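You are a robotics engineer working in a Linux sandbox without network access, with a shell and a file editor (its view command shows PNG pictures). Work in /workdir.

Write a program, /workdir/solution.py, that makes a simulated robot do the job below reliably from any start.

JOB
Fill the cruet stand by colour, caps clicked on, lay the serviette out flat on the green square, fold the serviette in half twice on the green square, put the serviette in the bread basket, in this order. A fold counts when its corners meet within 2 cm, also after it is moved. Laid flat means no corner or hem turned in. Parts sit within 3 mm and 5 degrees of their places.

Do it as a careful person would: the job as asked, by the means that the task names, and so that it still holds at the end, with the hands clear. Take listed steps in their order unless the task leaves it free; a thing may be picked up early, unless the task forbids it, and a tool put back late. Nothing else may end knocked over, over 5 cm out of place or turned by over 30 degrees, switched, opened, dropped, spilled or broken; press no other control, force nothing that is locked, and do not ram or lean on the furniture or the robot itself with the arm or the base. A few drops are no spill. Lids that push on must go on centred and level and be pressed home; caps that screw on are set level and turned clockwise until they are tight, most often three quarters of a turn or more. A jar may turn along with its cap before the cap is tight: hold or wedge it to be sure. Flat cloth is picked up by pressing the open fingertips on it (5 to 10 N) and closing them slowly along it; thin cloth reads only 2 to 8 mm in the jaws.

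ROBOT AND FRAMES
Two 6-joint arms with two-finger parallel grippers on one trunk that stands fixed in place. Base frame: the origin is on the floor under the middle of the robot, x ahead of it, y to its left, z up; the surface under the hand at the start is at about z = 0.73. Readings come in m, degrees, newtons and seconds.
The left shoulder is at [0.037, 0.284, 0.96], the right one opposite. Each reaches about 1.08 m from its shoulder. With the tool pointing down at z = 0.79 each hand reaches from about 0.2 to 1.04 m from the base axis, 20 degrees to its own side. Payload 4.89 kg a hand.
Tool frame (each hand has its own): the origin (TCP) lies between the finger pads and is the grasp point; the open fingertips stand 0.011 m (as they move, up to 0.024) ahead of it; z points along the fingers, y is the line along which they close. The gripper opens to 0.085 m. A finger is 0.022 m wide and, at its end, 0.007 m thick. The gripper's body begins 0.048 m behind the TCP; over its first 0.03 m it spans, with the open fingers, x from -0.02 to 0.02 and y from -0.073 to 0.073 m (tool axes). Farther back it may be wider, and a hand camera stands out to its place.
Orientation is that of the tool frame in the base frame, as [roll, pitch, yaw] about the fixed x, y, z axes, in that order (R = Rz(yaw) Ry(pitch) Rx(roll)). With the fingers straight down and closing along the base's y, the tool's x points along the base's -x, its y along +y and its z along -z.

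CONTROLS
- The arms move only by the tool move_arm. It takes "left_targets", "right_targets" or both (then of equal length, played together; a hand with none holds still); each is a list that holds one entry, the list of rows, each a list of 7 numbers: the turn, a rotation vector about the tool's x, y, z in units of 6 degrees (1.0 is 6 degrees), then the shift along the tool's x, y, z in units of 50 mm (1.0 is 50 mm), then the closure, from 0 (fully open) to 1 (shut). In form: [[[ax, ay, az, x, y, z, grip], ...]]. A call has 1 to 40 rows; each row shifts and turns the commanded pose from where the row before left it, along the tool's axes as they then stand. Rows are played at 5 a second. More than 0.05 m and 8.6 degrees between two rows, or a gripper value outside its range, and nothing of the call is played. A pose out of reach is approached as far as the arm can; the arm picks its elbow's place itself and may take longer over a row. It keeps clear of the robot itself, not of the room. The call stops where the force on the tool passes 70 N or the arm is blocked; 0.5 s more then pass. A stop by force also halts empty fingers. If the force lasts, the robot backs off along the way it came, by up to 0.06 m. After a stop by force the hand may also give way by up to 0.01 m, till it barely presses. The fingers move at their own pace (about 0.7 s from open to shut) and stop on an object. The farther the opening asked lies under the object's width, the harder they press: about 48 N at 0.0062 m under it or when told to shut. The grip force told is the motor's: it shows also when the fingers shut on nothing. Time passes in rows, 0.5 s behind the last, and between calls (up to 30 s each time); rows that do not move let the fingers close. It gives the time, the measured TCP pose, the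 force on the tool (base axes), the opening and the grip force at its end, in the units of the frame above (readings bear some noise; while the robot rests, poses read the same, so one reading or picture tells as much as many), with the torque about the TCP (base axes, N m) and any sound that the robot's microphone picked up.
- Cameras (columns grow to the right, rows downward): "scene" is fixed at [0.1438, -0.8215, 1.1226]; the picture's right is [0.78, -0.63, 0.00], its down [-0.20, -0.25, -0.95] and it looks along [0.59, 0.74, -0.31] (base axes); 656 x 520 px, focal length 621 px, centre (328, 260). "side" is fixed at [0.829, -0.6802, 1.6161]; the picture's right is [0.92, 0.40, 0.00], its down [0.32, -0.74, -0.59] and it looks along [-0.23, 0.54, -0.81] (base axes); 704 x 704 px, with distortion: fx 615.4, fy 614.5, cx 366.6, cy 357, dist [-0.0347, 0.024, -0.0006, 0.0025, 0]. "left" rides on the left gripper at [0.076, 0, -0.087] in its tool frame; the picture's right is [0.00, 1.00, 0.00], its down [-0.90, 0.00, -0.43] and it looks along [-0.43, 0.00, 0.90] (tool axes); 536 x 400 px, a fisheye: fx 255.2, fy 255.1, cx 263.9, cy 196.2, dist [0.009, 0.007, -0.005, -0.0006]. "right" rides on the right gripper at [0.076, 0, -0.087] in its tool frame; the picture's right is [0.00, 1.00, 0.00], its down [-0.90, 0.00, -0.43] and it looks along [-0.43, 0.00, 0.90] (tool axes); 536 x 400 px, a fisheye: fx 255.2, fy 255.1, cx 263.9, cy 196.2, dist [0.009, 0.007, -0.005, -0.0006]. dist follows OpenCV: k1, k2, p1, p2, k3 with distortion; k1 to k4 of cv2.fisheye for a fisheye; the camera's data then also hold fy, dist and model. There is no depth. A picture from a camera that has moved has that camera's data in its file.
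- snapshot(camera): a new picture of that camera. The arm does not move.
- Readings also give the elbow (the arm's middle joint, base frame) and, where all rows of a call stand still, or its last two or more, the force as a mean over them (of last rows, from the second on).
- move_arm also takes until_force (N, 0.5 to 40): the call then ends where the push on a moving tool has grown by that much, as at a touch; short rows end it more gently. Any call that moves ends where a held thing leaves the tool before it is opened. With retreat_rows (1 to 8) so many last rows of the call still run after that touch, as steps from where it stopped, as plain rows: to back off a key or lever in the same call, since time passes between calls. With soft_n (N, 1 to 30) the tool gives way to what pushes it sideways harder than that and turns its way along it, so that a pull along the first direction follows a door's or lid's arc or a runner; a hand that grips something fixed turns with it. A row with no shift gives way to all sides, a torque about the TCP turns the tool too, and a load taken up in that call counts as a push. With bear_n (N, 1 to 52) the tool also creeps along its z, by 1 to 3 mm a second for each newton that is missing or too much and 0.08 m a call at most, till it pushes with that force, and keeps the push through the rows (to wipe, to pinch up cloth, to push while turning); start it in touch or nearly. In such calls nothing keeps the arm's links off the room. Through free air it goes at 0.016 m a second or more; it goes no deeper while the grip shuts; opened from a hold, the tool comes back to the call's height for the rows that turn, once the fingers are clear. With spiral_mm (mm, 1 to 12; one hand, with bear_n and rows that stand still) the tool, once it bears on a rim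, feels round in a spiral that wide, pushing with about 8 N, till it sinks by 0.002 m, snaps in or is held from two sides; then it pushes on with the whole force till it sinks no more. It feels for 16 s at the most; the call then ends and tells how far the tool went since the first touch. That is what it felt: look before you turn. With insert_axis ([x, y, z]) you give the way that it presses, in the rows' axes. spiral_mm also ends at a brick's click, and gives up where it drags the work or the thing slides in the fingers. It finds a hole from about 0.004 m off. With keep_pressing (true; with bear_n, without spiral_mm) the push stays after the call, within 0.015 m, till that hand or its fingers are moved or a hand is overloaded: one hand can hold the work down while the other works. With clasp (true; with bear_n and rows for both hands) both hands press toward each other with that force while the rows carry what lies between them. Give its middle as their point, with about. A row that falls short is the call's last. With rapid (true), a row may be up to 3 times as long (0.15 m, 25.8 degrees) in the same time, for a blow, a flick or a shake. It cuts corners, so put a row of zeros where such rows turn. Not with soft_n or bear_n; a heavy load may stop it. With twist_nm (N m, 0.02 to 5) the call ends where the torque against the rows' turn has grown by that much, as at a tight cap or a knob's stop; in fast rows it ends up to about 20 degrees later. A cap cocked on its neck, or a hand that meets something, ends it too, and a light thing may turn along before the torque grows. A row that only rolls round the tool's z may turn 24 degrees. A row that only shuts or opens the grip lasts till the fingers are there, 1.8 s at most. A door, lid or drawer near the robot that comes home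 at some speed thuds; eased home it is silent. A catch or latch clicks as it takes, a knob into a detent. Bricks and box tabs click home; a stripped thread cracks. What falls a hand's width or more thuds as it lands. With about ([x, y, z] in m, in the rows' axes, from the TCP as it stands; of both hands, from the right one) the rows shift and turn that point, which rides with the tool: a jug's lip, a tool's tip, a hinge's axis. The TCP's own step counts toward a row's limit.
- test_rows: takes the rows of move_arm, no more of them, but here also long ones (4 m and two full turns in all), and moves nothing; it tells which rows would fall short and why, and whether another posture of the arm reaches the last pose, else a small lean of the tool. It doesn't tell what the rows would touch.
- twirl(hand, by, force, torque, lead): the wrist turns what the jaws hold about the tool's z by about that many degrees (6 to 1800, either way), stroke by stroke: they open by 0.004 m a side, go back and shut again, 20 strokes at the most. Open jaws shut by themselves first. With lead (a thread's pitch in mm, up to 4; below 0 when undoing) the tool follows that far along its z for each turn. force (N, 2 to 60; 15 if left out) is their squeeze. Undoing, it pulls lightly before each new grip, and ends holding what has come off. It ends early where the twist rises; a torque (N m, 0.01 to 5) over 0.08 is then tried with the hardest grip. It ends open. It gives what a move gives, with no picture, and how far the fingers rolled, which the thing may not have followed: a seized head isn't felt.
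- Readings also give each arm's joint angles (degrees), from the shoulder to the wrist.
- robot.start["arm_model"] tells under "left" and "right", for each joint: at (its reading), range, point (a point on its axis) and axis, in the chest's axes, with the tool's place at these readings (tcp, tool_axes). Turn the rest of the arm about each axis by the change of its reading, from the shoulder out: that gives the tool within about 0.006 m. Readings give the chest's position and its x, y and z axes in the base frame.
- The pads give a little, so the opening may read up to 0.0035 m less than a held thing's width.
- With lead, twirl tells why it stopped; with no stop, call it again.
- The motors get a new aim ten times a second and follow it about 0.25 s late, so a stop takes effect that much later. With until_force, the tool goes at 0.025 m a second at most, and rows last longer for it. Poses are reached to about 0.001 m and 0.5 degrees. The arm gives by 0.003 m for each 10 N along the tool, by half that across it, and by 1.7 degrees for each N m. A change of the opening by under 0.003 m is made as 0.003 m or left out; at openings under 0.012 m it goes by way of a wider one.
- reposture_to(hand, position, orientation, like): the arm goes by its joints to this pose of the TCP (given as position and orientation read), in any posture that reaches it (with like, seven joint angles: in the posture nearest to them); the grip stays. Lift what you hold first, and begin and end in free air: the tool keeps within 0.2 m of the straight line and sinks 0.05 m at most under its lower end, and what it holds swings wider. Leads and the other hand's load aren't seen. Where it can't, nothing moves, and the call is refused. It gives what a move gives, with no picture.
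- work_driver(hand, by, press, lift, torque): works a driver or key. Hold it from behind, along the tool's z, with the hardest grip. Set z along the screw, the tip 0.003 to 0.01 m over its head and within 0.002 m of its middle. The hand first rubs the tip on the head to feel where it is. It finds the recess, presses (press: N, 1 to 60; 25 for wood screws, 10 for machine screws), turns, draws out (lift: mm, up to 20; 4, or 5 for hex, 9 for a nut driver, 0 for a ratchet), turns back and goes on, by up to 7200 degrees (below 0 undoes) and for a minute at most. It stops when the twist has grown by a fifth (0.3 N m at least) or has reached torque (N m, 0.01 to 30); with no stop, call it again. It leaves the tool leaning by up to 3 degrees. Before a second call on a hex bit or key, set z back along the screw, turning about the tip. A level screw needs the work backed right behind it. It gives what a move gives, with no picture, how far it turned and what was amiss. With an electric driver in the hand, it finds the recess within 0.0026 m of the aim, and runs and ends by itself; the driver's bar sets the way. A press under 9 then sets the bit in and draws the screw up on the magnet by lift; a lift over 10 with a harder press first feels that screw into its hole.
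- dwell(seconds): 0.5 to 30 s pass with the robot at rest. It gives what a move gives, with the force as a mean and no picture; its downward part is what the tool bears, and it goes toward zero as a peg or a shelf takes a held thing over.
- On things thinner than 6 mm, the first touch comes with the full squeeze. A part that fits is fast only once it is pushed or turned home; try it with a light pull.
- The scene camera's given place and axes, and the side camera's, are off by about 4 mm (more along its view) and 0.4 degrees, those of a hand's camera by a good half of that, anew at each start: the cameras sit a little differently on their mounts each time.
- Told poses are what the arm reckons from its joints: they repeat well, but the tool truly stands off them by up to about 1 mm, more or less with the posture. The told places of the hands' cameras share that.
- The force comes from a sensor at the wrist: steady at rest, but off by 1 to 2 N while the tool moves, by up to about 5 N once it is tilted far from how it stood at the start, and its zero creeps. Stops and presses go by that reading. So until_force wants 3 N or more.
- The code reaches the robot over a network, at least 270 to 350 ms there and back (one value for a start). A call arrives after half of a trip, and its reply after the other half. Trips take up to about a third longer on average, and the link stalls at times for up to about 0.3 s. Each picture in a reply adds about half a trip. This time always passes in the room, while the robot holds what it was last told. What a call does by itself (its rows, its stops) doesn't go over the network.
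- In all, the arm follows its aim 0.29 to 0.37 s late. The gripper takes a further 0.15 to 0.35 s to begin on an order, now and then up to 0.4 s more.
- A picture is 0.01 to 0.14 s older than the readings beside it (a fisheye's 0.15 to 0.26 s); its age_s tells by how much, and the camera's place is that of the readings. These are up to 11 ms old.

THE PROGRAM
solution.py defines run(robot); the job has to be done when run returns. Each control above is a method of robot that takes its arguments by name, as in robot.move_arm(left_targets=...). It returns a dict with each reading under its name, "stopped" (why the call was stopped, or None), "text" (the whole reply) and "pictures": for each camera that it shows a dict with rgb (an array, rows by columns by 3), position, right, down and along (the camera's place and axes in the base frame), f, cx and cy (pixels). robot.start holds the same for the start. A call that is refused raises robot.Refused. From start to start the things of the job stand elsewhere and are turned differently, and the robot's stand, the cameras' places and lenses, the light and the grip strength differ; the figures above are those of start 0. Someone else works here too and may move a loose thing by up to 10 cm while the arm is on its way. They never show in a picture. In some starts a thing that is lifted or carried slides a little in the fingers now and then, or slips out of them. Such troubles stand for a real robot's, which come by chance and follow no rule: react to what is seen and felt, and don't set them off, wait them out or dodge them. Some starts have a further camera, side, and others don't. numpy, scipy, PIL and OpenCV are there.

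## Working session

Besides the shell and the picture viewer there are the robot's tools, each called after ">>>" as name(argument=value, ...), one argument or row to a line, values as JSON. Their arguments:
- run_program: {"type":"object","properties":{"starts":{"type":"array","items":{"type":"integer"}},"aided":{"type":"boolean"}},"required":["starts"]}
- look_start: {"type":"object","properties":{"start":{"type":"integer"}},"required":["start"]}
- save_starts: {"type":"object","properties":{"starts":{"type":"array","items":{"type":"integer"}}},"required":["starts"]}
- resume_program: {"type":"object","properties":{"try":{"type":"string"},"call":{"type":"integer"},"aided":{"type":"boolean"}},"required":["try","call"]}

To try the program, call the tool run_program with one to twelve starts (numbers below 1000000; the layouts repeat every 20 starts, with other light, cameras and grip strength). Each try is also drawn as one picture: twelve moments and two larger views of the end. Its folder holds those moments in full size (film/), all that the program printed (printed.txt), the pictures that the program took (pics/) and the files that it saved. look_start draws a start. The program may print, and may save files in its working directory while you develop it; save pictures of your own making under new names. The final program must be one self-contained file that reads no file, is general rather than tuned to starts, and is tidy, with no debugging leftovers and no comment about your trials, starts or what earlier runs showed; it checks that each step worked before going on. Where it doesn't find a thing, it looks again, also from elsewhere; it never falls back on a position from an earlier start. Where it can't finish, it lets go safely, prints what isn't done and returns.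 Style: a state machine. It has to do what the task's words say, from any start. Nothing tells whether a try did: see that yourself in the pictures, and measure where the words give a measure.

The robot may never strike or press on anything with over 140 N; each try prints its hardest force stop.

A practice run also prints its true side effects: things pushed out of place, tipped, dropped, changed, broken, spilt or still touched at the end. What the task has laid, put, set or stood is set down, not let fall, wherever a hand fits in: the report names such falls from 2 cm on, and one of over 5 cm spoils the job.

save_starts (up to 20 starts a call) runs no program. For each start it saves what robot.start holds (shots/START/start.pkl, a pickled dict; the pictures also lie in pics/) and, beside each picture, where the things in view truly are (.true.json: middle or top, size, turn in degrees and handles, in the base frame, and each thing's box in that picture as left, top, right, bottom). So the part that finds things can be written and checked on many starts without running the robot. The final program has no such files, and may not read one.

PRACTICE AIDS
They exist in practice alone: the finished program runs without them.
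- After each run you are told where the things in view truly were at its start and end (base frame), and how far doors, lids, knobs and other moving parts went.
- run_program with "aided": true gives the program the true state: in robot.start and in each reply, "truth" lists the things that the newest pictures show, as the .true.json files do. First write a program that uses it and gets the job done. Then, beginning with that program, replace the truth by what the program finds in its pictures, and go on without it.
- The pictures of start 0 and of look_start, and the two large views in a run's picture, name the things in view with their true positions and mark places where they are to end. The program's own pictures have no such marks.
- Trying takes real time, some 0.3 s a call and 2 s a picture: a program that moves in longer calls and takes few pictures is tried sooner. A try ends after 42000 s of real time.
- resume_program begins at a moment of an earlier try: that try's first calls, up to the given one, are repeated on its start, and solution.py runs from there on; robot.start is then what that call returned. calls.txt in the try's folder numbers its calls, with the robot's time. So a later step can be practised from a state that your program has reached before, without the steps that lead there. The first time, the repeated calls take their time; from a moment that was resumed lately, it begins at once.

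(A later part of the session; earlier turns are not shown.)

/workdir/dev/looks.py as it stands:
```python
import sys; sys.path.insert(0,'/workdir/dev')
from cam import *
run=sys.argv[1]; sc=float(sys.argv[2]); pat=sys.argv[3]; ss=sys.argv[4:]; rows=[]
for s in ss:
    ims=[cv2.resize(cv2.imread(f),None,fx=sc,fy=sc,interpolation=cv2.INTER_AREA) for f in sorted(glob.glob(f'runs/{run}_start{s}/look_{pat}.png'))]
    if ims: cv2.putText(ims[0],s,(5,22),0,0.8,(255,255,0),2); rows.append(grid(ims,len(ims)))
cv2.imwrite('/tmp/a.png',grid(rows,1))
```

>>> run_program(
  starts=[17,37,57,77,97,117,137,157,177,3,43,63],
  aided=true,
)

```text
start 17: the program ran to its end; ended at 197 s after 97 calls; force stops 0; side effects: none; picture: runs/016_start17/film.png
truly, at the start (base frame, m): cruet stand middle [0.592, -0.423, 0.742], turned -88.0 degrees; oil cruet middle [0.494, -0.539, 0.78], turned -158.0 degrees; vinegar cruet middle [0.49, -0.323, 0.78], turned -92.0 degrees; salt cruet middle [0.483, -0.39, 0.757], turned -142.0 degrees; pepper cruet middle [0.439, -0.473, 0.757], turned -143.0 degrees; oil cap middle [0.402, -0.355, 0.739], turned 81.0 degrees; vinegar cap middle [0.415, -0.417, 0.739], turned 94.0 degrees; salt cap middle [0.392, -0.557, 0.739], turned -101.0 degrees; pepper cap middle [0.418, -0.261, 0.739], turned 41.0 degrees; serviette middle [0.564, -0.082, 0.747], its own corners [[0.57, -0.034, 0.731], [0.493, -0.083, 0.731], [0.534, -0.233, 0.731], [0.647, -0.042, 0.73]], 34% lying open; green square top [0.6, 0.25, 0.73], turned -90.0 degrees; basket top [0.753, -0.42, 0.734], turned -90.0 degrees; bread basket middle [0.753, -0.42, 0.75], turned -90.0 degrees; teal t-shirt middle [0.982, -0.028, 0.752], its own corners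 (two of the hem, then the upper outer ends) [[1.024, -0.048, 0.731], [0.989, -0.014, 0.752], [1.066, -0.095, 0.733], [1.014, 0.046, 0.731]], the middle of its top edge [0.882, -0.106, 0.734], 24% lying open
truly, at the end (base frame, m): cruet stand middle [0.592, -0.423, 0.742], turned -88.0 degrees; oil cruet middle [0.494, -0.539, 0.78], turned -158.0 degrees; vinegar cruet middle [0.49, -0.323, 0.78], turned -92.0 degrees; salt cruet middle [0.483, -0.39, 0.757], turned -142.0 degrees; pepper cruet middle [0.439, -0.473, 0.757], turned -143.0 degrees; oil cap middle [0.402, -0.355, 0.739], turned 81.0 degrees; vinegar cap middle [0.415, -0.417, 0.739], turned 94.0 degrees; salt cap middle [0.392, -0.557, 0.739], turned -101.0 degrees; pepper cap middle [0.418, -0.261, 0.739], turned 41.0 degrees; serviette middle [0.798, 0.212, 0.733], its own corners [[0.72, 0.292, 0.731], [0.614, 0.144, 0.731], [0.875, 0.024, 0.731], [0.914, 0.26, 0.731]], 81% lying open; green square top [0.6, 0.25, 0.73], turned -90.0 degrees; basket top [0.753, -0.42, 0.734], turned -90.0 degrees; peg middle [1.045, 0.295, 0.738], turned 5.0 degrees; peg middle [1.04, 0.35, 0.738], turned -6.0 degrees; peg tin middle [1.06, 0.44, 0.75], turned -90.0 degrees; teal t-shirt middle [0.982, -0.028, 0.752], its own corners (two of the hem, then the upper outer ends) [[1.024, -0.048, 0.731], [0.989, -0.014, 0.752], [1.066, -0.095, 0.733], [1.014, 0.046, 0.731]], the middle of its top edge [0.882, -0.106, 0.734], 24% lying open
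9 c7:8 /7 c3:6 /6 c6:6 /6 c2:6 /17 c1:17

start 37: the program ran to its end; ended at 193 s after 93 calls; force stops 0; side effects: none; picture: runs/016_start37/film.png
truly, at the start (base frame, m): cruet stand middle [0.592, -0.423, 0.742], turned -88.0 degrees; oil cruet middle [0.494, -0.539, 0.78], turned -158.0 degrees; vinegar cruet middle [0.49, -0.323, 0.78], turned -92.0 degrees; salt cruet middle [0.483, -0.39, 0.757], turned -142.0 degrees; pepper cruet middle [0.439, -0.473, 0.757], turned -143.0 degrees; oil cap middle [0.402, -0.355, 0.739], turned 81.0 degrees; vinegar cap middle [0.415, -0.417, 0.739], turned 94.0 degrees; salt cap middle [0.392, -0.557, 0.739], turned -101.0 degrees; pepper cap middle [0.418, -0.261, 0.739], turned 41.0 degrees; serviette middle [0.564, -0.082, 0.747], its own corners [[0.57, -0.034, 0.731], [0.493, -0.083, 0.731], [0.534, -0.233, 0.731], [0.647, -0.042, 0.73]], 34% lying open; green square top [0.6, 0.25, 0.73], turned -90.0 degrees; basket top [0.753, -0.42, 0.734], turned -90.0 degrees; bread basket middle [0.753, -0.42, 0.75], turned -90.0 degrees; teal t-shirt middle [0.982, -0.028, 0.752], its own corners (two of the hem, then the upper outer ends) [[1.024, -0.048, 0.731], [0.989, -0.014, 0.752], [1.066, -0.095, 0.733], [1.014, 0.046, 0.731]], the middle of its top edge [0.882, -0.106, 0.734], 24% lying open
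truly, at the end (base frame, m): cruet stand middle [0.592, -0.423, 0.742], turned -88.0 degrees; oil cruet middle [0.494, -0.539, 0.78], turned -158.0 degrees; vinegar cruet middle [0.49, -0.323, 0.78], turned -92.0 degrees; salt cruet middle [0.483, -0.39, 0.757], turned -142.0 degrees; pepper cruet middle [0.439, -0.473, 0.757], turned -143.0 degrees; oil cap middle [0.402, -0.355, 0.739], turned 81.0 degrees; vinegar cap middle [0.415, -0.417, 0.739], turned 94.0 degrees; salt cap middle [0.392, -0.557, 0.739], turned -101.0 degrees; pepper cap middle [0.418, -0.261, 0.739], turned 41.0 degrees; serviette middle [0.412, 0.208, 0.713], its own corners [[0.53, 0.276, 0.731], [0.366, 0.355, 0.675], [0.359, 0.141, 0.576], [0.404, 0.15, 0.731]], 40% lying open; green square top [0.6, 0.25, 0.73], turned -90.0 degrees; basket top [0.753, -0.42, 0.734], turned -90.0 degrees; bread basket middle [0.753, -0.42, 0.75], turned -90.0 degrees
7 c3:6 /7 c7:7 /7 c5:-1 c1:-1 /-2 c4:-1

start 57: the program ran to its end; ended at 169 s after 79 calls; force stops 0; side effects: none; picture: runs/016_start57/film.png
truly, at the start (base frame, m): cruet stand middle [0.591, -0.423, 0.742], turned -88.0 degrees; oil cruet middle [0.494, -0.539, 0.78], turned -158.0 degrees; vinegar cruet middle [0.49, -0.323, 0.78], turned -92.0 degrees; salt cruet middle [0.483, -0.39, 0.757], turned -142.0 degrees; pepper cruet middle [0.439, -0.473, 0.757], turned -143.0 degrees; oil cap middle [0.402, -0.355, 0.739], turned 81.0 degrees; vinegar cap middle [0.415, -0.417, 0.739], turned 94.0 degrees; salt cap middle [0.392, -0.557, 0.739], turned -101.0 degrees; pepper cap middle [0.418, -0.261, 0.739], turned 41.0 degrees; serviette middle [0.564, -0.082, 0.747], its own corners [[0.57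, -0.034, 0.731], [0.493, -0.083, 0.731], [0.534, -0.233, 0.731], [0.647, -0.042, 0.73]], 34% lying open; green square top [0.6, 0.25, 0.73], turned -90.0 degrees; basket top [0.753, -0.42, 0.734], turned -90.0 degrees; bread basket middle [0.753, -0.42, 0.75], turned -90.0 degrees
truly, at the end (base frame, m): cruet stand middle [0.591, -0.423, 0.742], turned -88.0 degrees; oil cruet middle [0.494, -0.539, 0.78], turned -158.0 degrees; vinegar cruet middle [0.49, -0.323, 0.78], turned -92.0 degrees; salt cruet middle [0.483, -0.39, 0.757], turned -142.0 degrees; pepper cruet middle [0.439, -0.473, 0.757], turned -143.0 degrees; oil cap middle [0.402, -0.355, 0.739], turned 81.0 degrees; vinegar cap middle [0.415, -0.417, 0.739], turned 94.0 degrees; salt cap middle [0.392, -0.557, 0.739], turned -101.0 degrees; pepper cap middle [0.418, -0.261, 0.739], turned 41.0 degrees; serviette middle [0.477, 0.204, 0.742], its own corners [[0.452, 0.135, 0.731], [0.535, 0.09, 0.734], [0.612, 0.308, 0.731], [0.423, 0.286, 0.731]], 45% lying open; green square top [0.6, 0.25, 0.73], turned -90.0 degrees; basket top [0.753, -0.42, 0.734], turned -90.0 degrees; bread basket middle [0.753, -0.42, 0.75], turned -90.0 degrees
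8 c4:8 /7 c5:1 c2:1 /-1 c6:1

start 77: the program ran to its end; ended at 209 s after 100 calls; force stops 0; side effects: none; picture: runs/016_start77/film.png
truly, at the start (base frame, m): cruet stand middle [0.592, -0.423, 0.742], turned -88.0 degrees; oil cruet middle [0.494, -0.539, 0.78], turned -158.0 degrees; vinegar cruet middle [0.49, -0.323, 0.78], turned -92.0 degrees; salt cruet middle [0.483, -0.39, 0.757], turned -142.0 degrees; pepper cruet middle [0.439, -0.473, 0.757], turned -143.0 degrees; oil cap middle [0.402, -0.355, 0.739], turned 81.0 degrees; vinegar cap middle [0.415, -0.417, 0.739], turned 94.0 degrees; salt cap middle [0.392, -0.557, 0.739], turned -101.0 degrees; pepper cap middle [0.418, -0.261, 0.739], turned 41.0 degrees; serviette middle [0.564, -0.082, 0.747], its own corners [[0.57, -0.034, 0.731], [0.493, -0.083, 0.731], [0.534, -0.233, 0.731], [0.647, -0.042, 0.73]], 34% lying open; green square top [0.6, 0.25, 0.73], turned -90.0 degrees; basket top [0.753, -0.42, 0.734], turned -90.0 degrees; bread basket middle [0.753, -0.42, 0.75], turned -90.0 degrees; teal t-shirt middle [0.982, -0.028, 0.752], its own corners (two of the hem, then the upper outer ends) [[1.024, -0.048, 0.731], [0.989, -0.014, 0.752], [1.066, -0.095, 0.733], [1.014, 0.046, 0.731]], the middle of its top edge [0.882, -0.106, 0.734], 24% lying open
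truly, at the end (base frame, m): cruet stand middle [0.592, -0.423, 0.742], turned -88.0 degrees; oil cruet middle [0.494, -0.539, 0.78], turned -158.0 degrees; vinegar cruet middle [0.49, -0.323, 0.78], turned -92.0 degrees; salt cruet middle [0.483, -0.39, 0.757], turned -142.0 degrees; pepper cruet middle [0.439, -0.473, 0.757], turned -143.0 degrees; oil cap middle [0.402, -0.355, 0.739], turned 81.0 degrees; vinegar cap middle [0.415, -0.417, 0.739], turned 94.0 degrees; salt cap middle [0.392, -0.557, 0.739], turned -101.0 degrees; pepper cap middle [0.418, -0.261, 0.739], turned 41.0 degrees; serviette middle [0.779, 0.124, 0.732], its own corners [[0.742, 0.227, 0.731], [0.577, 0.132, 0.731], [0.771, -0.083, 0.731], [0.972, 0.122, 0.731]], 90% lying open; green square top [0.6, 0.25, 0.73], turned -90.0 degrees; basket top [0.753, -0.42, 0.734], turned -90.0 degrees; teal t-shirt middle [0.982, -0.028, 0.752], its own corners (two of the hem, then the upper outer ends) [[1.024, -0.048, 0.731], [0.989, -0.014, 0.752], [1.066, -0.095, 0.733], [1.014, 0.046, 0.731]], the middle of its top edge [0.882, -0.106, 0.734], 24% lying open; peg middle [1.045, 0.295, 0.738], turned 5.0 degrees; peg middle [1.04, 0.35, 0.738], turned -6.0 degrees; peg tin middle [1.06, 0.44, 0.75], turned -90.0 degrees
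8 c7:8 /2 c3:5 /3 c4:6 /5 c6:7 /4 c5:4

start 97: the program ran to its end; ended at 195 s after 95 calls; force stops 0; side effects: none; picture: runs/016_start97/film.png
truly, at the start (base frame, m): cruet stand middle [0.592, -0.423, 0.742], turned -88.0 degrees; oil cruet middle [0.494, -0.539, 0.78], turned -158.0 degrees; vinegar cruet middle [0.49, -0.323, 0.78], turned -92.0 degrees; salt cruet middle [0.483, -0.39, 0.757], turned -142.0 degrees; pepper cruet middle [0.439, -0.473, 0.757], turned -143.0 degrees; oil cap middle [0.402, -0.355, 0.739], turned 81.0 degrees; vinegar cap middle [0.415, -0.417, 0.739], turned 94.0 degrees; salt cap middle [0.392, -0.557, 0.739], turned -101.0 degrees; pepper cap middle [0.418, -0.261, 0.739], turned 41.0 degrees; serviette middle [0.564, -0.082, 0.747], its own corners [[0.57, -0.034, 0.731], [0.493, -0.083, 0.731], [0.534, -0.233, 0.731], [0.647, -0.042, 0.73]], 34% lying open; green square top [0.6, 0.25, 0.73], turned -90.0 degrees; basket top [0.753, -0.42, 0.734], turned -90.0 degrees; bread basket middle [0.753, -0.42, 0.75], turned -90.0 degrees
truly, at the end (base frame, m): cruet stand middle [0.592, -0.423, 0.742], turned -88.0 degrees; oil cruet middle [0.494, -0.539, 0.78], turned -158.0 degrees; vinegar cruet middle [0.49, -0.323, 0.78], turned -92.0 degrees; salt cruet middle [0.483, -0.39, 0.757], turned -142.0 degrees; pepper cruet middle [0.439, -0.473, 0.757], turned -143.0 degrees; oil cap middle [0.402, -0.355, 0.739], turned 81.0 degrees; vinegar cap middle [0.415, -0.417, 0.739], turned 94.0 degrees; salt cap middle [0.392, -0.557, 0.739], turned -101.0 degrees; pepper cap middle [0.418, -0.261, 0.739], turned 41.0 degrees; serviette middle [0.771, 0.202, 0.736], its own corners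 [[0.718, 0.259, 0.731], [0.584, 0.162, 0.731], [0.836, 0.013, 0.731], [0.917, 0.269, 0.731]], 78% lying open; green square top [0.6, 0.25, 0.73], turned -90.0 degrees; basket top [0.753, -0.42, 0.734], turned -90.0 degrees; peg middle [1.045, 0.295, 0.738], turned 5.0 degrees; peg middle [1.04, 0.35, 0.738], turned -6.0 degrees; peg tin middle [1.06, 0.44, 0.75], turned -90.0 degrees; teal t-shirt middle [0.982, -0.028, 0.752], its own corners (two of the hem, then the upper outer ends) [[1.024, -0.048, 0.731], [0.989, -0.014, 0.752], [1.066, -0.095, 0.733], [1.014, 0.046, 0.731]], the middle of its top edge [0.882, -0.106, 0.734], 24% lying open
9 c6:7 /8 c2:7 /6 c3:6 /5 c7:7 /4 c1:7

start 117: the program ran to its end; ended at 206 s after 98 calls; force stops 0; side effects: none; picture: runs/016_start117/film.png
truly, at the start (base frame, m): cruet stand middle [0.592, -0.423, 0.742], turned -88.0 degrees; oil cruet middle [0.494, -0.539, 0.78], turned -158.0 degrees; vinegar cruet middle [0.49, -0.323, 0.78], turned -92.0 degrees; salt cruet middle [0.483, -0.39, 0.757], turned -142.0 degrees; pepper cruet middle [0.439, -0.473, 0.757], turned -143.0 degrees; oil cap middle [0.402, -0.355, 0.739], turned 81.0 degrees; vinegar cap middle [0.415, -0.417, 0.739], turned 94.0 degrees; salt cap middle [0.392, -0.557, 0.739], turned -101.0 degrees; pepper cap middle [0.418, -0.261, 0.739], turned 41.0 degrees; serviette middle [0.564, -0.082, 0.747], its own corners [[0.57, -0.034, 0.731], [0.493, -0.083, 0.731], [0.534, -0.233, 0.731], [0.647, -0.042, 0.73]], 34% lying open; green square top [0.6, 0.25, 0.73], turned -90.0 degrees; basket top [0.753, -0.42, 0.734], turned -90.0 degrees; bread basket middle [0.753, -0.42, 0.75], turned -90.0 degrees
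truly, at the end (base frame, m): cruet stand middle [0.592, -0.423, 0.742], turned -88.0 degrees; oil cruet middle [0.494, -0.539, 0.78], turned -158.0 degrees; vinegar cruet middle [0.49, -0.323, 0.78], turned -92.0 degrees; salt cruet middle [0.483, -0.39, 0.757], turned -142.0 degrees; pepper cruet middle [0.439, -0.473, 0.757], turned -143.0 degrees; oil cap middle [0.402, -0.355, 0.739], turned 81.0 degrees; vinegar cap middle [0.415, -0.417, 0.739], turned 94.0 degrees; salt cap middle [0.392, -0.557, 0.739], turned -101.0 degrees; pepper cap middle [0.418, -0.261, 0.739], turned 41.0 degrees; serviette middle [0.516, 0.205, 0.735], its own corners [[0.47, 0.121, 0.731], [0.66, 0.073, 0.733], [0.643, 0.367, 0.731], [0.406, 0.302, 0.731]], 79% lying open; green square top [0.6, 0.25, 0.73], turned -90.0 degrees; basket top [0.753, -0.42, 0.734], turned -90.0 degrees; bread basket middle [0.753, -0.42, 0.75], turned -90.0 degrees
8 c6:8 /7 c7:7 /7 c3:1 /4 c4:6 /5 c5:-1

start 137: the program ran to its end; ended at 196 s after 92 calls; force stops 1, the hardest at 76 N; side effects: none; picture: runs/016_start137/film.png
truly, at the start (base frame, m): cruet stand middle [0.591, -0.423, 0.742], turned -88.0 degrees; oil cruet middle [0.494, -0.539, 0.78], turned -158.0 degrees; vinegar cruet middle [0.49, -0.323, 0.78], turned -92.0 degrees; salt cruet middle [0.483, -0.39, 0.757], turned -142.0 degrees; pepper cruet middle [0.439, -0.473, 0.757], turned -143.0 degrees; oil cap middle [0.402, -0.355, 0.739], turned 81.0 degrees; vinegar cap middle [0.415, -0.417, 0.739], turned 94.0 degrees; salt cap middle [0.392, -0.557, 0.739], turned -101.0 degrees; pepper cap middle [0.418, -0.261, 0.739], turned 41.0 degrees; serviette middle [0.564, -0.082, 0.747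], its own corners [[0.57, -0.034, 0.731], [0.493, -0.083, 0.731], [0.534, -0.233, 0.731], [0.647, -0.042, 0.73]], 34% lying open; green square top [0.6, 0.25, 0.73], turned -90.0 degrees; basket top [0.753, -0.42, 0.734], turned -90.0 degrees; bread basket middle [0.753, -0.42, 0.75], turned -90.0 degrees; teal t-shirt middle [0.982, -0.028, 0.752], its own corners (two of the hem, then the upper outer ends) [[1.024, -0.048, 0.731], [0.989, -0.014, 0.752], [1.066, -0.095, 0.733], [1.014, 0.046, 0.731]], the middle of its top edge [0.882, -0.106, 0.734], 24% lying open
truly, at the end (base frame, m): cruet stand middle [0.591, -0.423, 0.742], turned -88.0 degrees; oil cruet middle [0.494, -0.539, 0.78], turned -158.0 degrees; vinegar cruet middle [0.49, -0.323, 0.78], turned -92.0 degrees; salt cruet middle [0.483, -0.39, 0.757], turned -142.0 degrees; pepper cruet middle [0.439, -0.473, 0.757], turned -143.0 degrees; oil cap middle [0.402, -0.355, 0.739], turned 81.0 degrees; vinegar cap middle [0.415, -0.417, 0.739], turned 94.0 degrees; salt cap middle [0.392, -0.557, 0.739], turned -101.0 degrees; pepper cap middle [0.418, -0.261, 0.739], turned 41.0 degrees; serviette middle [0.447, 0.161, 0.74], its own corners [[0.406, 0.117, 0.731], [0.513, 0.083, 0.735], [0.614, 0.229, 0.731], [0.352, 0.271, 0.696]], 51% lying open; green square top [0.6, 0.25, 0.73], turned -90.0 degrees; basket top [0.753, -0.42, 0.734], turned -90.0 degrees; bread basket middle [0.753, -0.42, 0.75], turned -90.0 degrees
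8 c2:8 /7 c5:-1 c7:-1 /-2 c3:-2 /0 c1:1

start 157: the program ran to its end; ended at 164 s after 79 calls; force stops 0; side effects: none; picture: runs/016_start157/film.png
truly, at the start (base frame, m): cruet stand middle [0.591, -0.423, 0.742], turned -88.0 degrees; oil cruet middle [0.494, -0.539, 0.78], turned -158.0 degrees; vinegar cruet middle [0.49, -0.323, 0.78], turned -92.0 degrees; salt cruet middle [0.483, -0.39, 0.757], turned -142.0 degrees; pepper cruet middle [0.439, -0.473, 0.757], turned -143.0 degrees; oil cap middle [0.402, -0.355, 0.739], turned 81.0 degrees; vinegar cap middle [0.415, -0.417, 0.739], turned 94.0 degrees; salt cap middle [0.392, -0.557, 0.739], turned -101.0 degrees; pepper cap middle [0.418, -0.261, 0.739], turned 41.0 degrees; serviette middle [0.564, -0.082, 0.747], its own corners [[0.57, -0.034, 0.731], [0.493, -0.083, 0.731], [0.534, -0.233, 0.731], [0.647, -0.042, 0.73]], 34% lying open; green square top [0.6, 0.25, 0.73], turned -90.0 degrees; basket top [0.753, -0.42, 0.734], turned -90.0 degrees; bread basket middle [0.753, -0.42, 0.75], turned -90.0 degrees
truly, at the end (base frame, m): cruet stand middle [0.591, -0.423, 0.742], turned -88.0 degrees; oil cruet middle [0.494, -0.539, 0.78], turned -158.0 degrees; vinegar cruet middle [0.49, -0.323, 0.78], turned -92.0 degrees; salt cruet middle [0.483, -0.39, 0.757], turned -142.0 degrees; pepper cruet middle [0.439, -0.473, 0.757], turned -143.0 degrees; oil cap middle [0.402, -0.355, 0.739], turned 81.0 degrees; vinegar cap middle [0.415, -0.417, 0.739], turned 94.0 degrees; salt cap middle [0.392, -0.557, 0.739], turned -101.0 degrees; pepper cap middle [0.418, -0.261, 0.739], turned 41.0 degrees; serviette middle [0.442, 0.199, 0.733], its own corners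 [[0.495, 0.228, 0.731], [0.411, 0.286, 0.736], [0.376, 0.215, 0.62], [0.4, 0.113, 0.731]], 38% lying open; green square top [0.6, 0.25, 0.73], turned -90.0 degrees; basket top [0.753, -0.42, 0.734], turned -90.0 degrees; bread basket middle [0.753, -0.42, 0.75], turned -90.0 degrees
6 c5:0 c3:0 /0 c4:0 /0 c6:1

start 177: the program ran to its end; ended at 200 s after 99 calls; force stops 0; side effects: none; picture: runs/016_start177/film.png
truly, at the start (base frame, m): cruet stand middle [0.592, -0.423, 0.742], turned -88.0 degrees; oil cruet middle [0.494, -0.539, 0.78], turned -158.0 degrees; vinegar cruet middle [0.49, -0.323, 0.78], turned -92.0 degrees; salt cruet middle [0.483, -0.39, 0.757], turned -142.0 degrees; pepper cruet middle [0.439, -0.473, 0.757], turned -143.0 degrees; oil cap middle [0.402, -0.355, 0.739], turned 81.0 degrees; vinegar cap middle [0.415, -0.417, 0.739], turned 94.0 degrees; salt cap middle [0.392, -0.557, 0.739], turned -101.0 degrees; pepper cap middle [0.418, -0.261, 0.739], turned 41.0 degrees; serviette middle [0.564, -0.082, 0.747], its own corners [[0.57, -0.034, 0.731], [0.493, -0.083, 0.731], [0.534, -0.233, 0.731], [0.647, -0.042, 0.73]], 34% lying open; green square top [0.6, 0.25, 0.73], turned -90.0 degrees; basket top [0.753, -0.42, 0.734], turned -90.0 degrees; bread basket middle [0.753, -0.42, 0.75], turned -90.0 degrees
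truly, at the end (base frame, m): cruet stand middle [0.592, -0.423, 0.742], turned -88.0 degrees; oil cruet middle [0.494, -0.539, 0.78], turned -158.0 degrees; vinegar cruet middle [0.49, -0.323, 0.78], turned -92.0 degrees; salt cruet middle [0.483, -0.39, 0.757], turned -142.0 degrees; pepper cruet middle [0.439, -0.473, 0.757], turned -143.0 degrees; oil cap middle [0.402, -0.355, 0.739], turned 81.0 degrees; vinegar cap middle [0.415, -0.417, 0.739], turned 94.0 degrees; salt cap middle [0.392, -0.557, 0.739], turned -101.0 degrees; pepper cap middle [0.418, -0.261, 0.739], turned 41.0 degrees; serviette middle [0.801, 0.129, 0.732], its own corners [[0.749, 0.25, 0.731], [0.599, 0.125, 0.733], [0.805, -0.079, 0.731], [0.989, 0.138, 0.731]], 90% lying open; green square top [0.6, 0.25, 0.73], turned -90.0 degrees; basket top [0.753, -0.42, 0.734], turned -90.0 degrees; peg middle [1.045, 0.295, 0.738], turned 5.0 degrees; teal t-shirt middle [0.982, -0.028, 0.752], its own corners (two of the hem, then the upper outer ends) [[1.024, -0.048, 0.731], [0.989, -0.014, 0.752], [1.066, -0.095, 0.733], [1.014, 0.046, 0.731]], the middle of its top edge [0.882, -0.106, 0.734], 24% lying open; peg middle [1.04, 0.35, 0.738], turned -6.0 degrees; peg tin middle [1.06, 0.44, 0.75], turned -90.0 degrees
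7 c7:6 /5 c4:6 /5 c6:7 /5 c3:5 /6 c5:6

start 3: the program ran to its end; ended at 190 s after 92 calls; force stops 0; side effects: none; picture: runs/016_start3/film.png
truly, at the start (base frame, m): cruet stand middle [0.596, -0.388, 0.742], turned -87.0 degrees; oil cruet middle [0.492, -0.487, 0.78], turned -100.0 degrees; vinegar cruet middle [0.462, -0.246, 0.78], turned -96.0 degrees; salt cruet middle [0.508, -0.314, 0.757], turned -64.0 degrees; pepper cruet middle [0.472, -0.406, 0.757], turned 138.0 degrees; oil cap middle [0.451, -0.324, 0.739], turned -31.0 degrees; vinegar cap middle [0.397, -0.378, 0.739], turned 156.0 degrees; salt cap middle [0.422, -0.468, 0.739], turned 154.0 degrees; pepper cap middle [0.456, -0.158, 0.739], turned -132.0 degrees; serviette middle [0.564, -0.033, 0.746], its own corners [[0.553, 0.028, 0.731], [0.49, -0.031, 0.731], [0.534, -0.181, 0.731], [0.688, -0.049, 0.731]], 37% lying open; green square top [0.6, 0.3, 0.73], turned -90.0 degrees; basket top [0.753, -0.37, 0.734], turned -90.0 degrees; bread basket middle [0.753, -0.37, 0.75], turned -90.0 degrees
truly, at the end (base frame, m): cruet stand middle [0.596, -0.388, 0.742], turned -87.0 degrees; oil cruet middle [0.492, -0.487, 0.78], turned -100.0 degrees; vinegar cruet middle [0.462, -0.246, 0.78], turned -96.0 degrees; salt cruet middle [0.508, -0.314, 0.757], turned -64.0 degrees; pepper cruet middle [0.472, -0.406, 0.757], turned 138.0 degrees; oil cap middle [0.451, -0.324, 0.739], turned -31.0 degrees; vinegar cap middle [0.397, -0.378, 0.739], turned 156.0 degrees; salt cap middle [0.422, -0.468, 0.739], turned 154.0 degrees; pepper cap middle [0.456, -0.158, 0.739], turned -132.0 degrees; serviette middle [0.798, 0.162, 0.735], its own corners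 [[0.785, 0.248, 0.731], [0.608, 0.202, 0.731], [0.776, -0.039, 0.731], [0.99, 0.155, 0.731]], 84% lying open; green square top [0.6, 0.3, 0.73], turned -90.0 degrees; basket top [0.753, -0.37, 0.734], turned -90.0 degrees; teal t-shirt middle [0.982, 0.021, 0.752], its own corners (two of the hem, then the upper outer ends) [[1.024, 0.002, 0.731], [0.989, 0.036, 0.752], [1.066, -0.045, 0.733], [1.014, 0.096, 0.731]], the middle of its top edge [0.882, -0.056, 0.734], 24% lying open; peg middle [1.045, 0.345, 0.738], turned 5.0 degrees; peg middle [1.04, 0.4, 0.738], turned -6.0 degrees; peg tin middle [1.06, 0.49, 0.75], turned -90.0 degrees
-4 c3:-4 /-4 c4:-3 /-2 c2:-2 /-2 c5:-3 c7:-4

start 43: the program ran to its end; ended at 174 s after 82 calls; force stops 0; side effects: none; picture: runs/016_start43/film.png
truly, at the start (base frame, m): cruet stand middle [0.596, -0.388, 0.742], turned -87.0 degrees; oil cruet middle [0.492, -0.487, 0.78], turned -100.0 degrees; vinegar cruet middle [0.462, -0.246, 0.78], turned -96.0 degrees; salt cruet middle [0.508, -0.314, 0.757], turned -64.0 degrees; pepper cruet middle [0.472, -0.406, 0.757], turned 138.0 degrees; oil cap middle [0.451, -0.324, 0.739], turned -31.0 degrees; vinegar cap middle [0.397, -0.378, 0.739], turned 156.0 degrees; salt cap middle [0.422, -0.468, 0.739], turned 154.0 degrees; pepper cap middle [0.456, -0.158, 0.739], turned -132.0 degrees; serviette middle [0.564, -0.033, 0.746], its own corners [[0.553, 0.028, 0.731], [0.49, -0.031, 0.731], [0.534, -0.181, 0.731], [0.688, -0.049, 0.731]], 37% lying open; green square top [0.6, 0.3, 0.73], turned -90.0 degrees; basket top [0.753, -0.37, 0.734], turned -90.0 degrees; bread basket middle [0.753, -0.37, 0.75], turned -90.0 degrees; teal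 t-shirt middle [0.982, 0.022, 0.752], its own corners (two of the hem, then the upper outer ends) [[1.024, 0.002, 0.731], [0.989, 0.036, 0.752], [1.066, -0.045, 0.733], [1.014, 0.096, 0.731]], the middle of its top edge [0.882, -0.056, 0.734], 24% lying open
truly, at the end (base frame, m): cruet stand middle [0.596, -0.388, 0.742], turned -87.0 degrees; oil cruet middle [0.492, -0.487, 0.78], turned -100.0 degrees; vinegar cruet middle [0.462, -0.246, 0.78], turned -96.0 degrees; salt cruet middle [0.508, -0.314, 0.757], turned -64.0 degrees; pepper cruet middle [0.472, -0.406, 0.757], turned 138.0 degrees; oil cap middle [0.451, -0.324, 0.739], turned -31.0 degrees; vinegar cap middle [0.397, -0.378, 0.739], turned 156.0 degrees; salt cap middle [0.422, -0.468, 0.739], turned 154.0 degrees; pepper cap middle [0.456, -0.158, 0.739], turned -132.0 degrees; serviette middle [0.482, 0.275, 0.74], its own corners [[0.51, 0.16, 0.731], [0.607, 0.245, 0.736], [0.448, 0.426, 0.731], [0.407, 0.291, 0.735]], 45% lying open; green square top [0.6, 0.3, 0.73], turned -90.0 degrees; basket top [0.753, -0.37, 0.734], turned -90.0 degrees; bread basket middle [0.753, -0.37, 0.75], turned -90.0 degrees
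-3 c5:30 c7:14 /34 c4:31 /26 c6:29

start 63: the program ran to its end; ended at 195 s after 95 calls; force stops 0; side effects: none; picture: runs/016_start63/film.png
truly, at the start (base frame, m): cruet stand middle [0.596, -0.388, 0.742], turned -87.0 degrees; oil cruet middle [0.492, -0.487, 0.78], turned -100.0 degrees; vinegar cruet middle [0.462, -0.246, 0.78], turned -96.0 degrees; salt cruet middle [0.508, -0.314, 0.757], turned -64.0 degrees; pepper cruet middle [0.472, -0.406, 0.757], turned 138.0 degrees; oil cap middle [0.451, -0.324, 0.739], turned -31.0 degrees; vinegar cap middle [0.397, -0.378, 0.739], turned 156.0 degrees; salt cap middle [0.422, -0.468, 0.739], turned 154.0 degrees; pepper cap middle [0.456, -0.158, 0.739], turned -132.0 degrees; serviette middle [0.564, -0.033, 0.746], its own corners [[0.553, 0.028, 0.731], [0.49, -0.031, 0.731], [0.534, -0.181, 0.731], [0.688, -0.049, 0.731]], 37% lying open; green square top [0.6, 0.3, 0.73], turned -90.0 degrees; basket top [0.753, -0.37, 0.734], turned -90.0 degrees; teal t-shirt middle [0.982, 0.022, 0.752], its own corners (two of the hem, then the upper outer ends) [[1.024, 0.002, 0.731], [0.989, 0.036, 0.752], [1.066, -0.045, 0.733], [1.014, 0.096, 0.731]], the middle of its top edge [0.882, -0.056, 0.734], 24% lying open; bread basket middle [0.753, -0.37, 0.75], turned -90.0 degrees
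truly, at the end (base frame, m): cruet stand middle [0.596, -0.388, 0.742], turned -87.0 degrees; oil cruet middle [0.492, -0.487, 0.78], turned -100.0 degrees; vinegar cruet middle [0.462, -0.246, 0.78], turned -96.0 degrees; salt cruet middle [0.508, -0.314, 0.757], turned -64.0 degrees; pepper cruet middle [0.472, -0.406, 0.757], turned 138.0 degrees; oil cap middle [0.451, -0.324, 0.739], turned -31.0 degrees; vinegar cap middle [0.397, -0.378, 0.739], turned 156.0 degrees; salt cap middle [0.422, -0.468, 0.739], turned 154.0 degrees; pepper cap middle [0.456, -0.158, 0.739], turned -132.0 degrees; serviette middle [0.46, 0.32, 0.735], its own corners [[0.454, 0.232, 0.731], [0.581, 0.186, 0.731], [0.568, 0.479, 0.731], [0.37, 0.386, 0.73]], 66% lying open; green square top [0.6, 0.3, 0.73], turned -90.0 degrees; basket top [0.753, -0.37, 0.734], turned -90.0 degrees; bread basket middle [0.753, -0.37, 0.75], turned -90.0 degrees
-1 c7:8 /8 c1:8 /7 c5:-2 c2:-2 /-3 c3:-3 /4
```

```bash
cd /workdir; python3 dev/looks.py 016 0.72 '9??' 17 37 57 77 97 117 137 157 177 3 43 63; grep EDGE runs/016_*/log.txt | cut -c10-100 | paste - - | sed 's/log.txt:EDGE//g'; grep -h -B2 -A1 'force on the tool' runs/016_start137/log.txt | cut -c1-260
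```

```text
start117/ 0.3689991169331496 [0.357 0.287 0.731]	start117/ [0.413 0.297 0.731]
start137/ 0.36918603420626517 [0.365 0.218 0.701]	start137/ [0.38  0.214 0.731]
start157/ 0.36958615172981757 [0.355 0.195 0.725]	start157/ [0.401 0.2   0.731]
start177/ 0.36977526293344226 [0.989 0.138 0.731]	start177/ [0.989 0.138 0.731]
start3/ 0.36889299548616106 [0.995 0.155 0.731]	start3/ [0.995 0.155 0.731]
start37/ 0.36934876673468164 [0.368 0.193 0.713]	start37/ [0.407 0.181 0.731]
start43/ 0.3700110539986986 [0.362 0.248 0.722]	start43/ [0.421 0.247 0.731]
start57/ 0.36949444618189936 [0.357 0.235 0.718]	start57/ [0.395 0.226 0.731]
start63/ 0.3709267123508472 [0.363 0.28  0.719]	start63/ [0.409 0.304 0.731]
start77/ 0.3707615718638748 [0.972 0.122 0.731]	start77/ [0.972 0.122 0.731]
#87 t1309 c186.5 mv {'bear_n': 3}  L[0.3517, 0.2769, 0.7522] F[-0.1, 0.1, 0.3] w0.0
#88 t1318 c188.2 mv {'bear_n': 3}  L[0.3518, 0.277, 0.749] F[-0.3, 0.1, 0.3] w0.0
#89 t1334 c190.4 mv {'bear_n': 3} stopped in row 5 (left hand): the force on the tool passed its limit at 76 N (the readings are from after the stop); the commanded pose is now the measured one L[0.3597, 0.2638, 0.7484] F[-4.0, -0.3, -1.8] w0.0 stops so far: 1
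#90 t1344 c191.9 mv   L[0.3597, 0.2634, 0.7878] F[-0.4, 0.0, -0.4] w0.0 stops so far: 1, the hardest at 76 N
```

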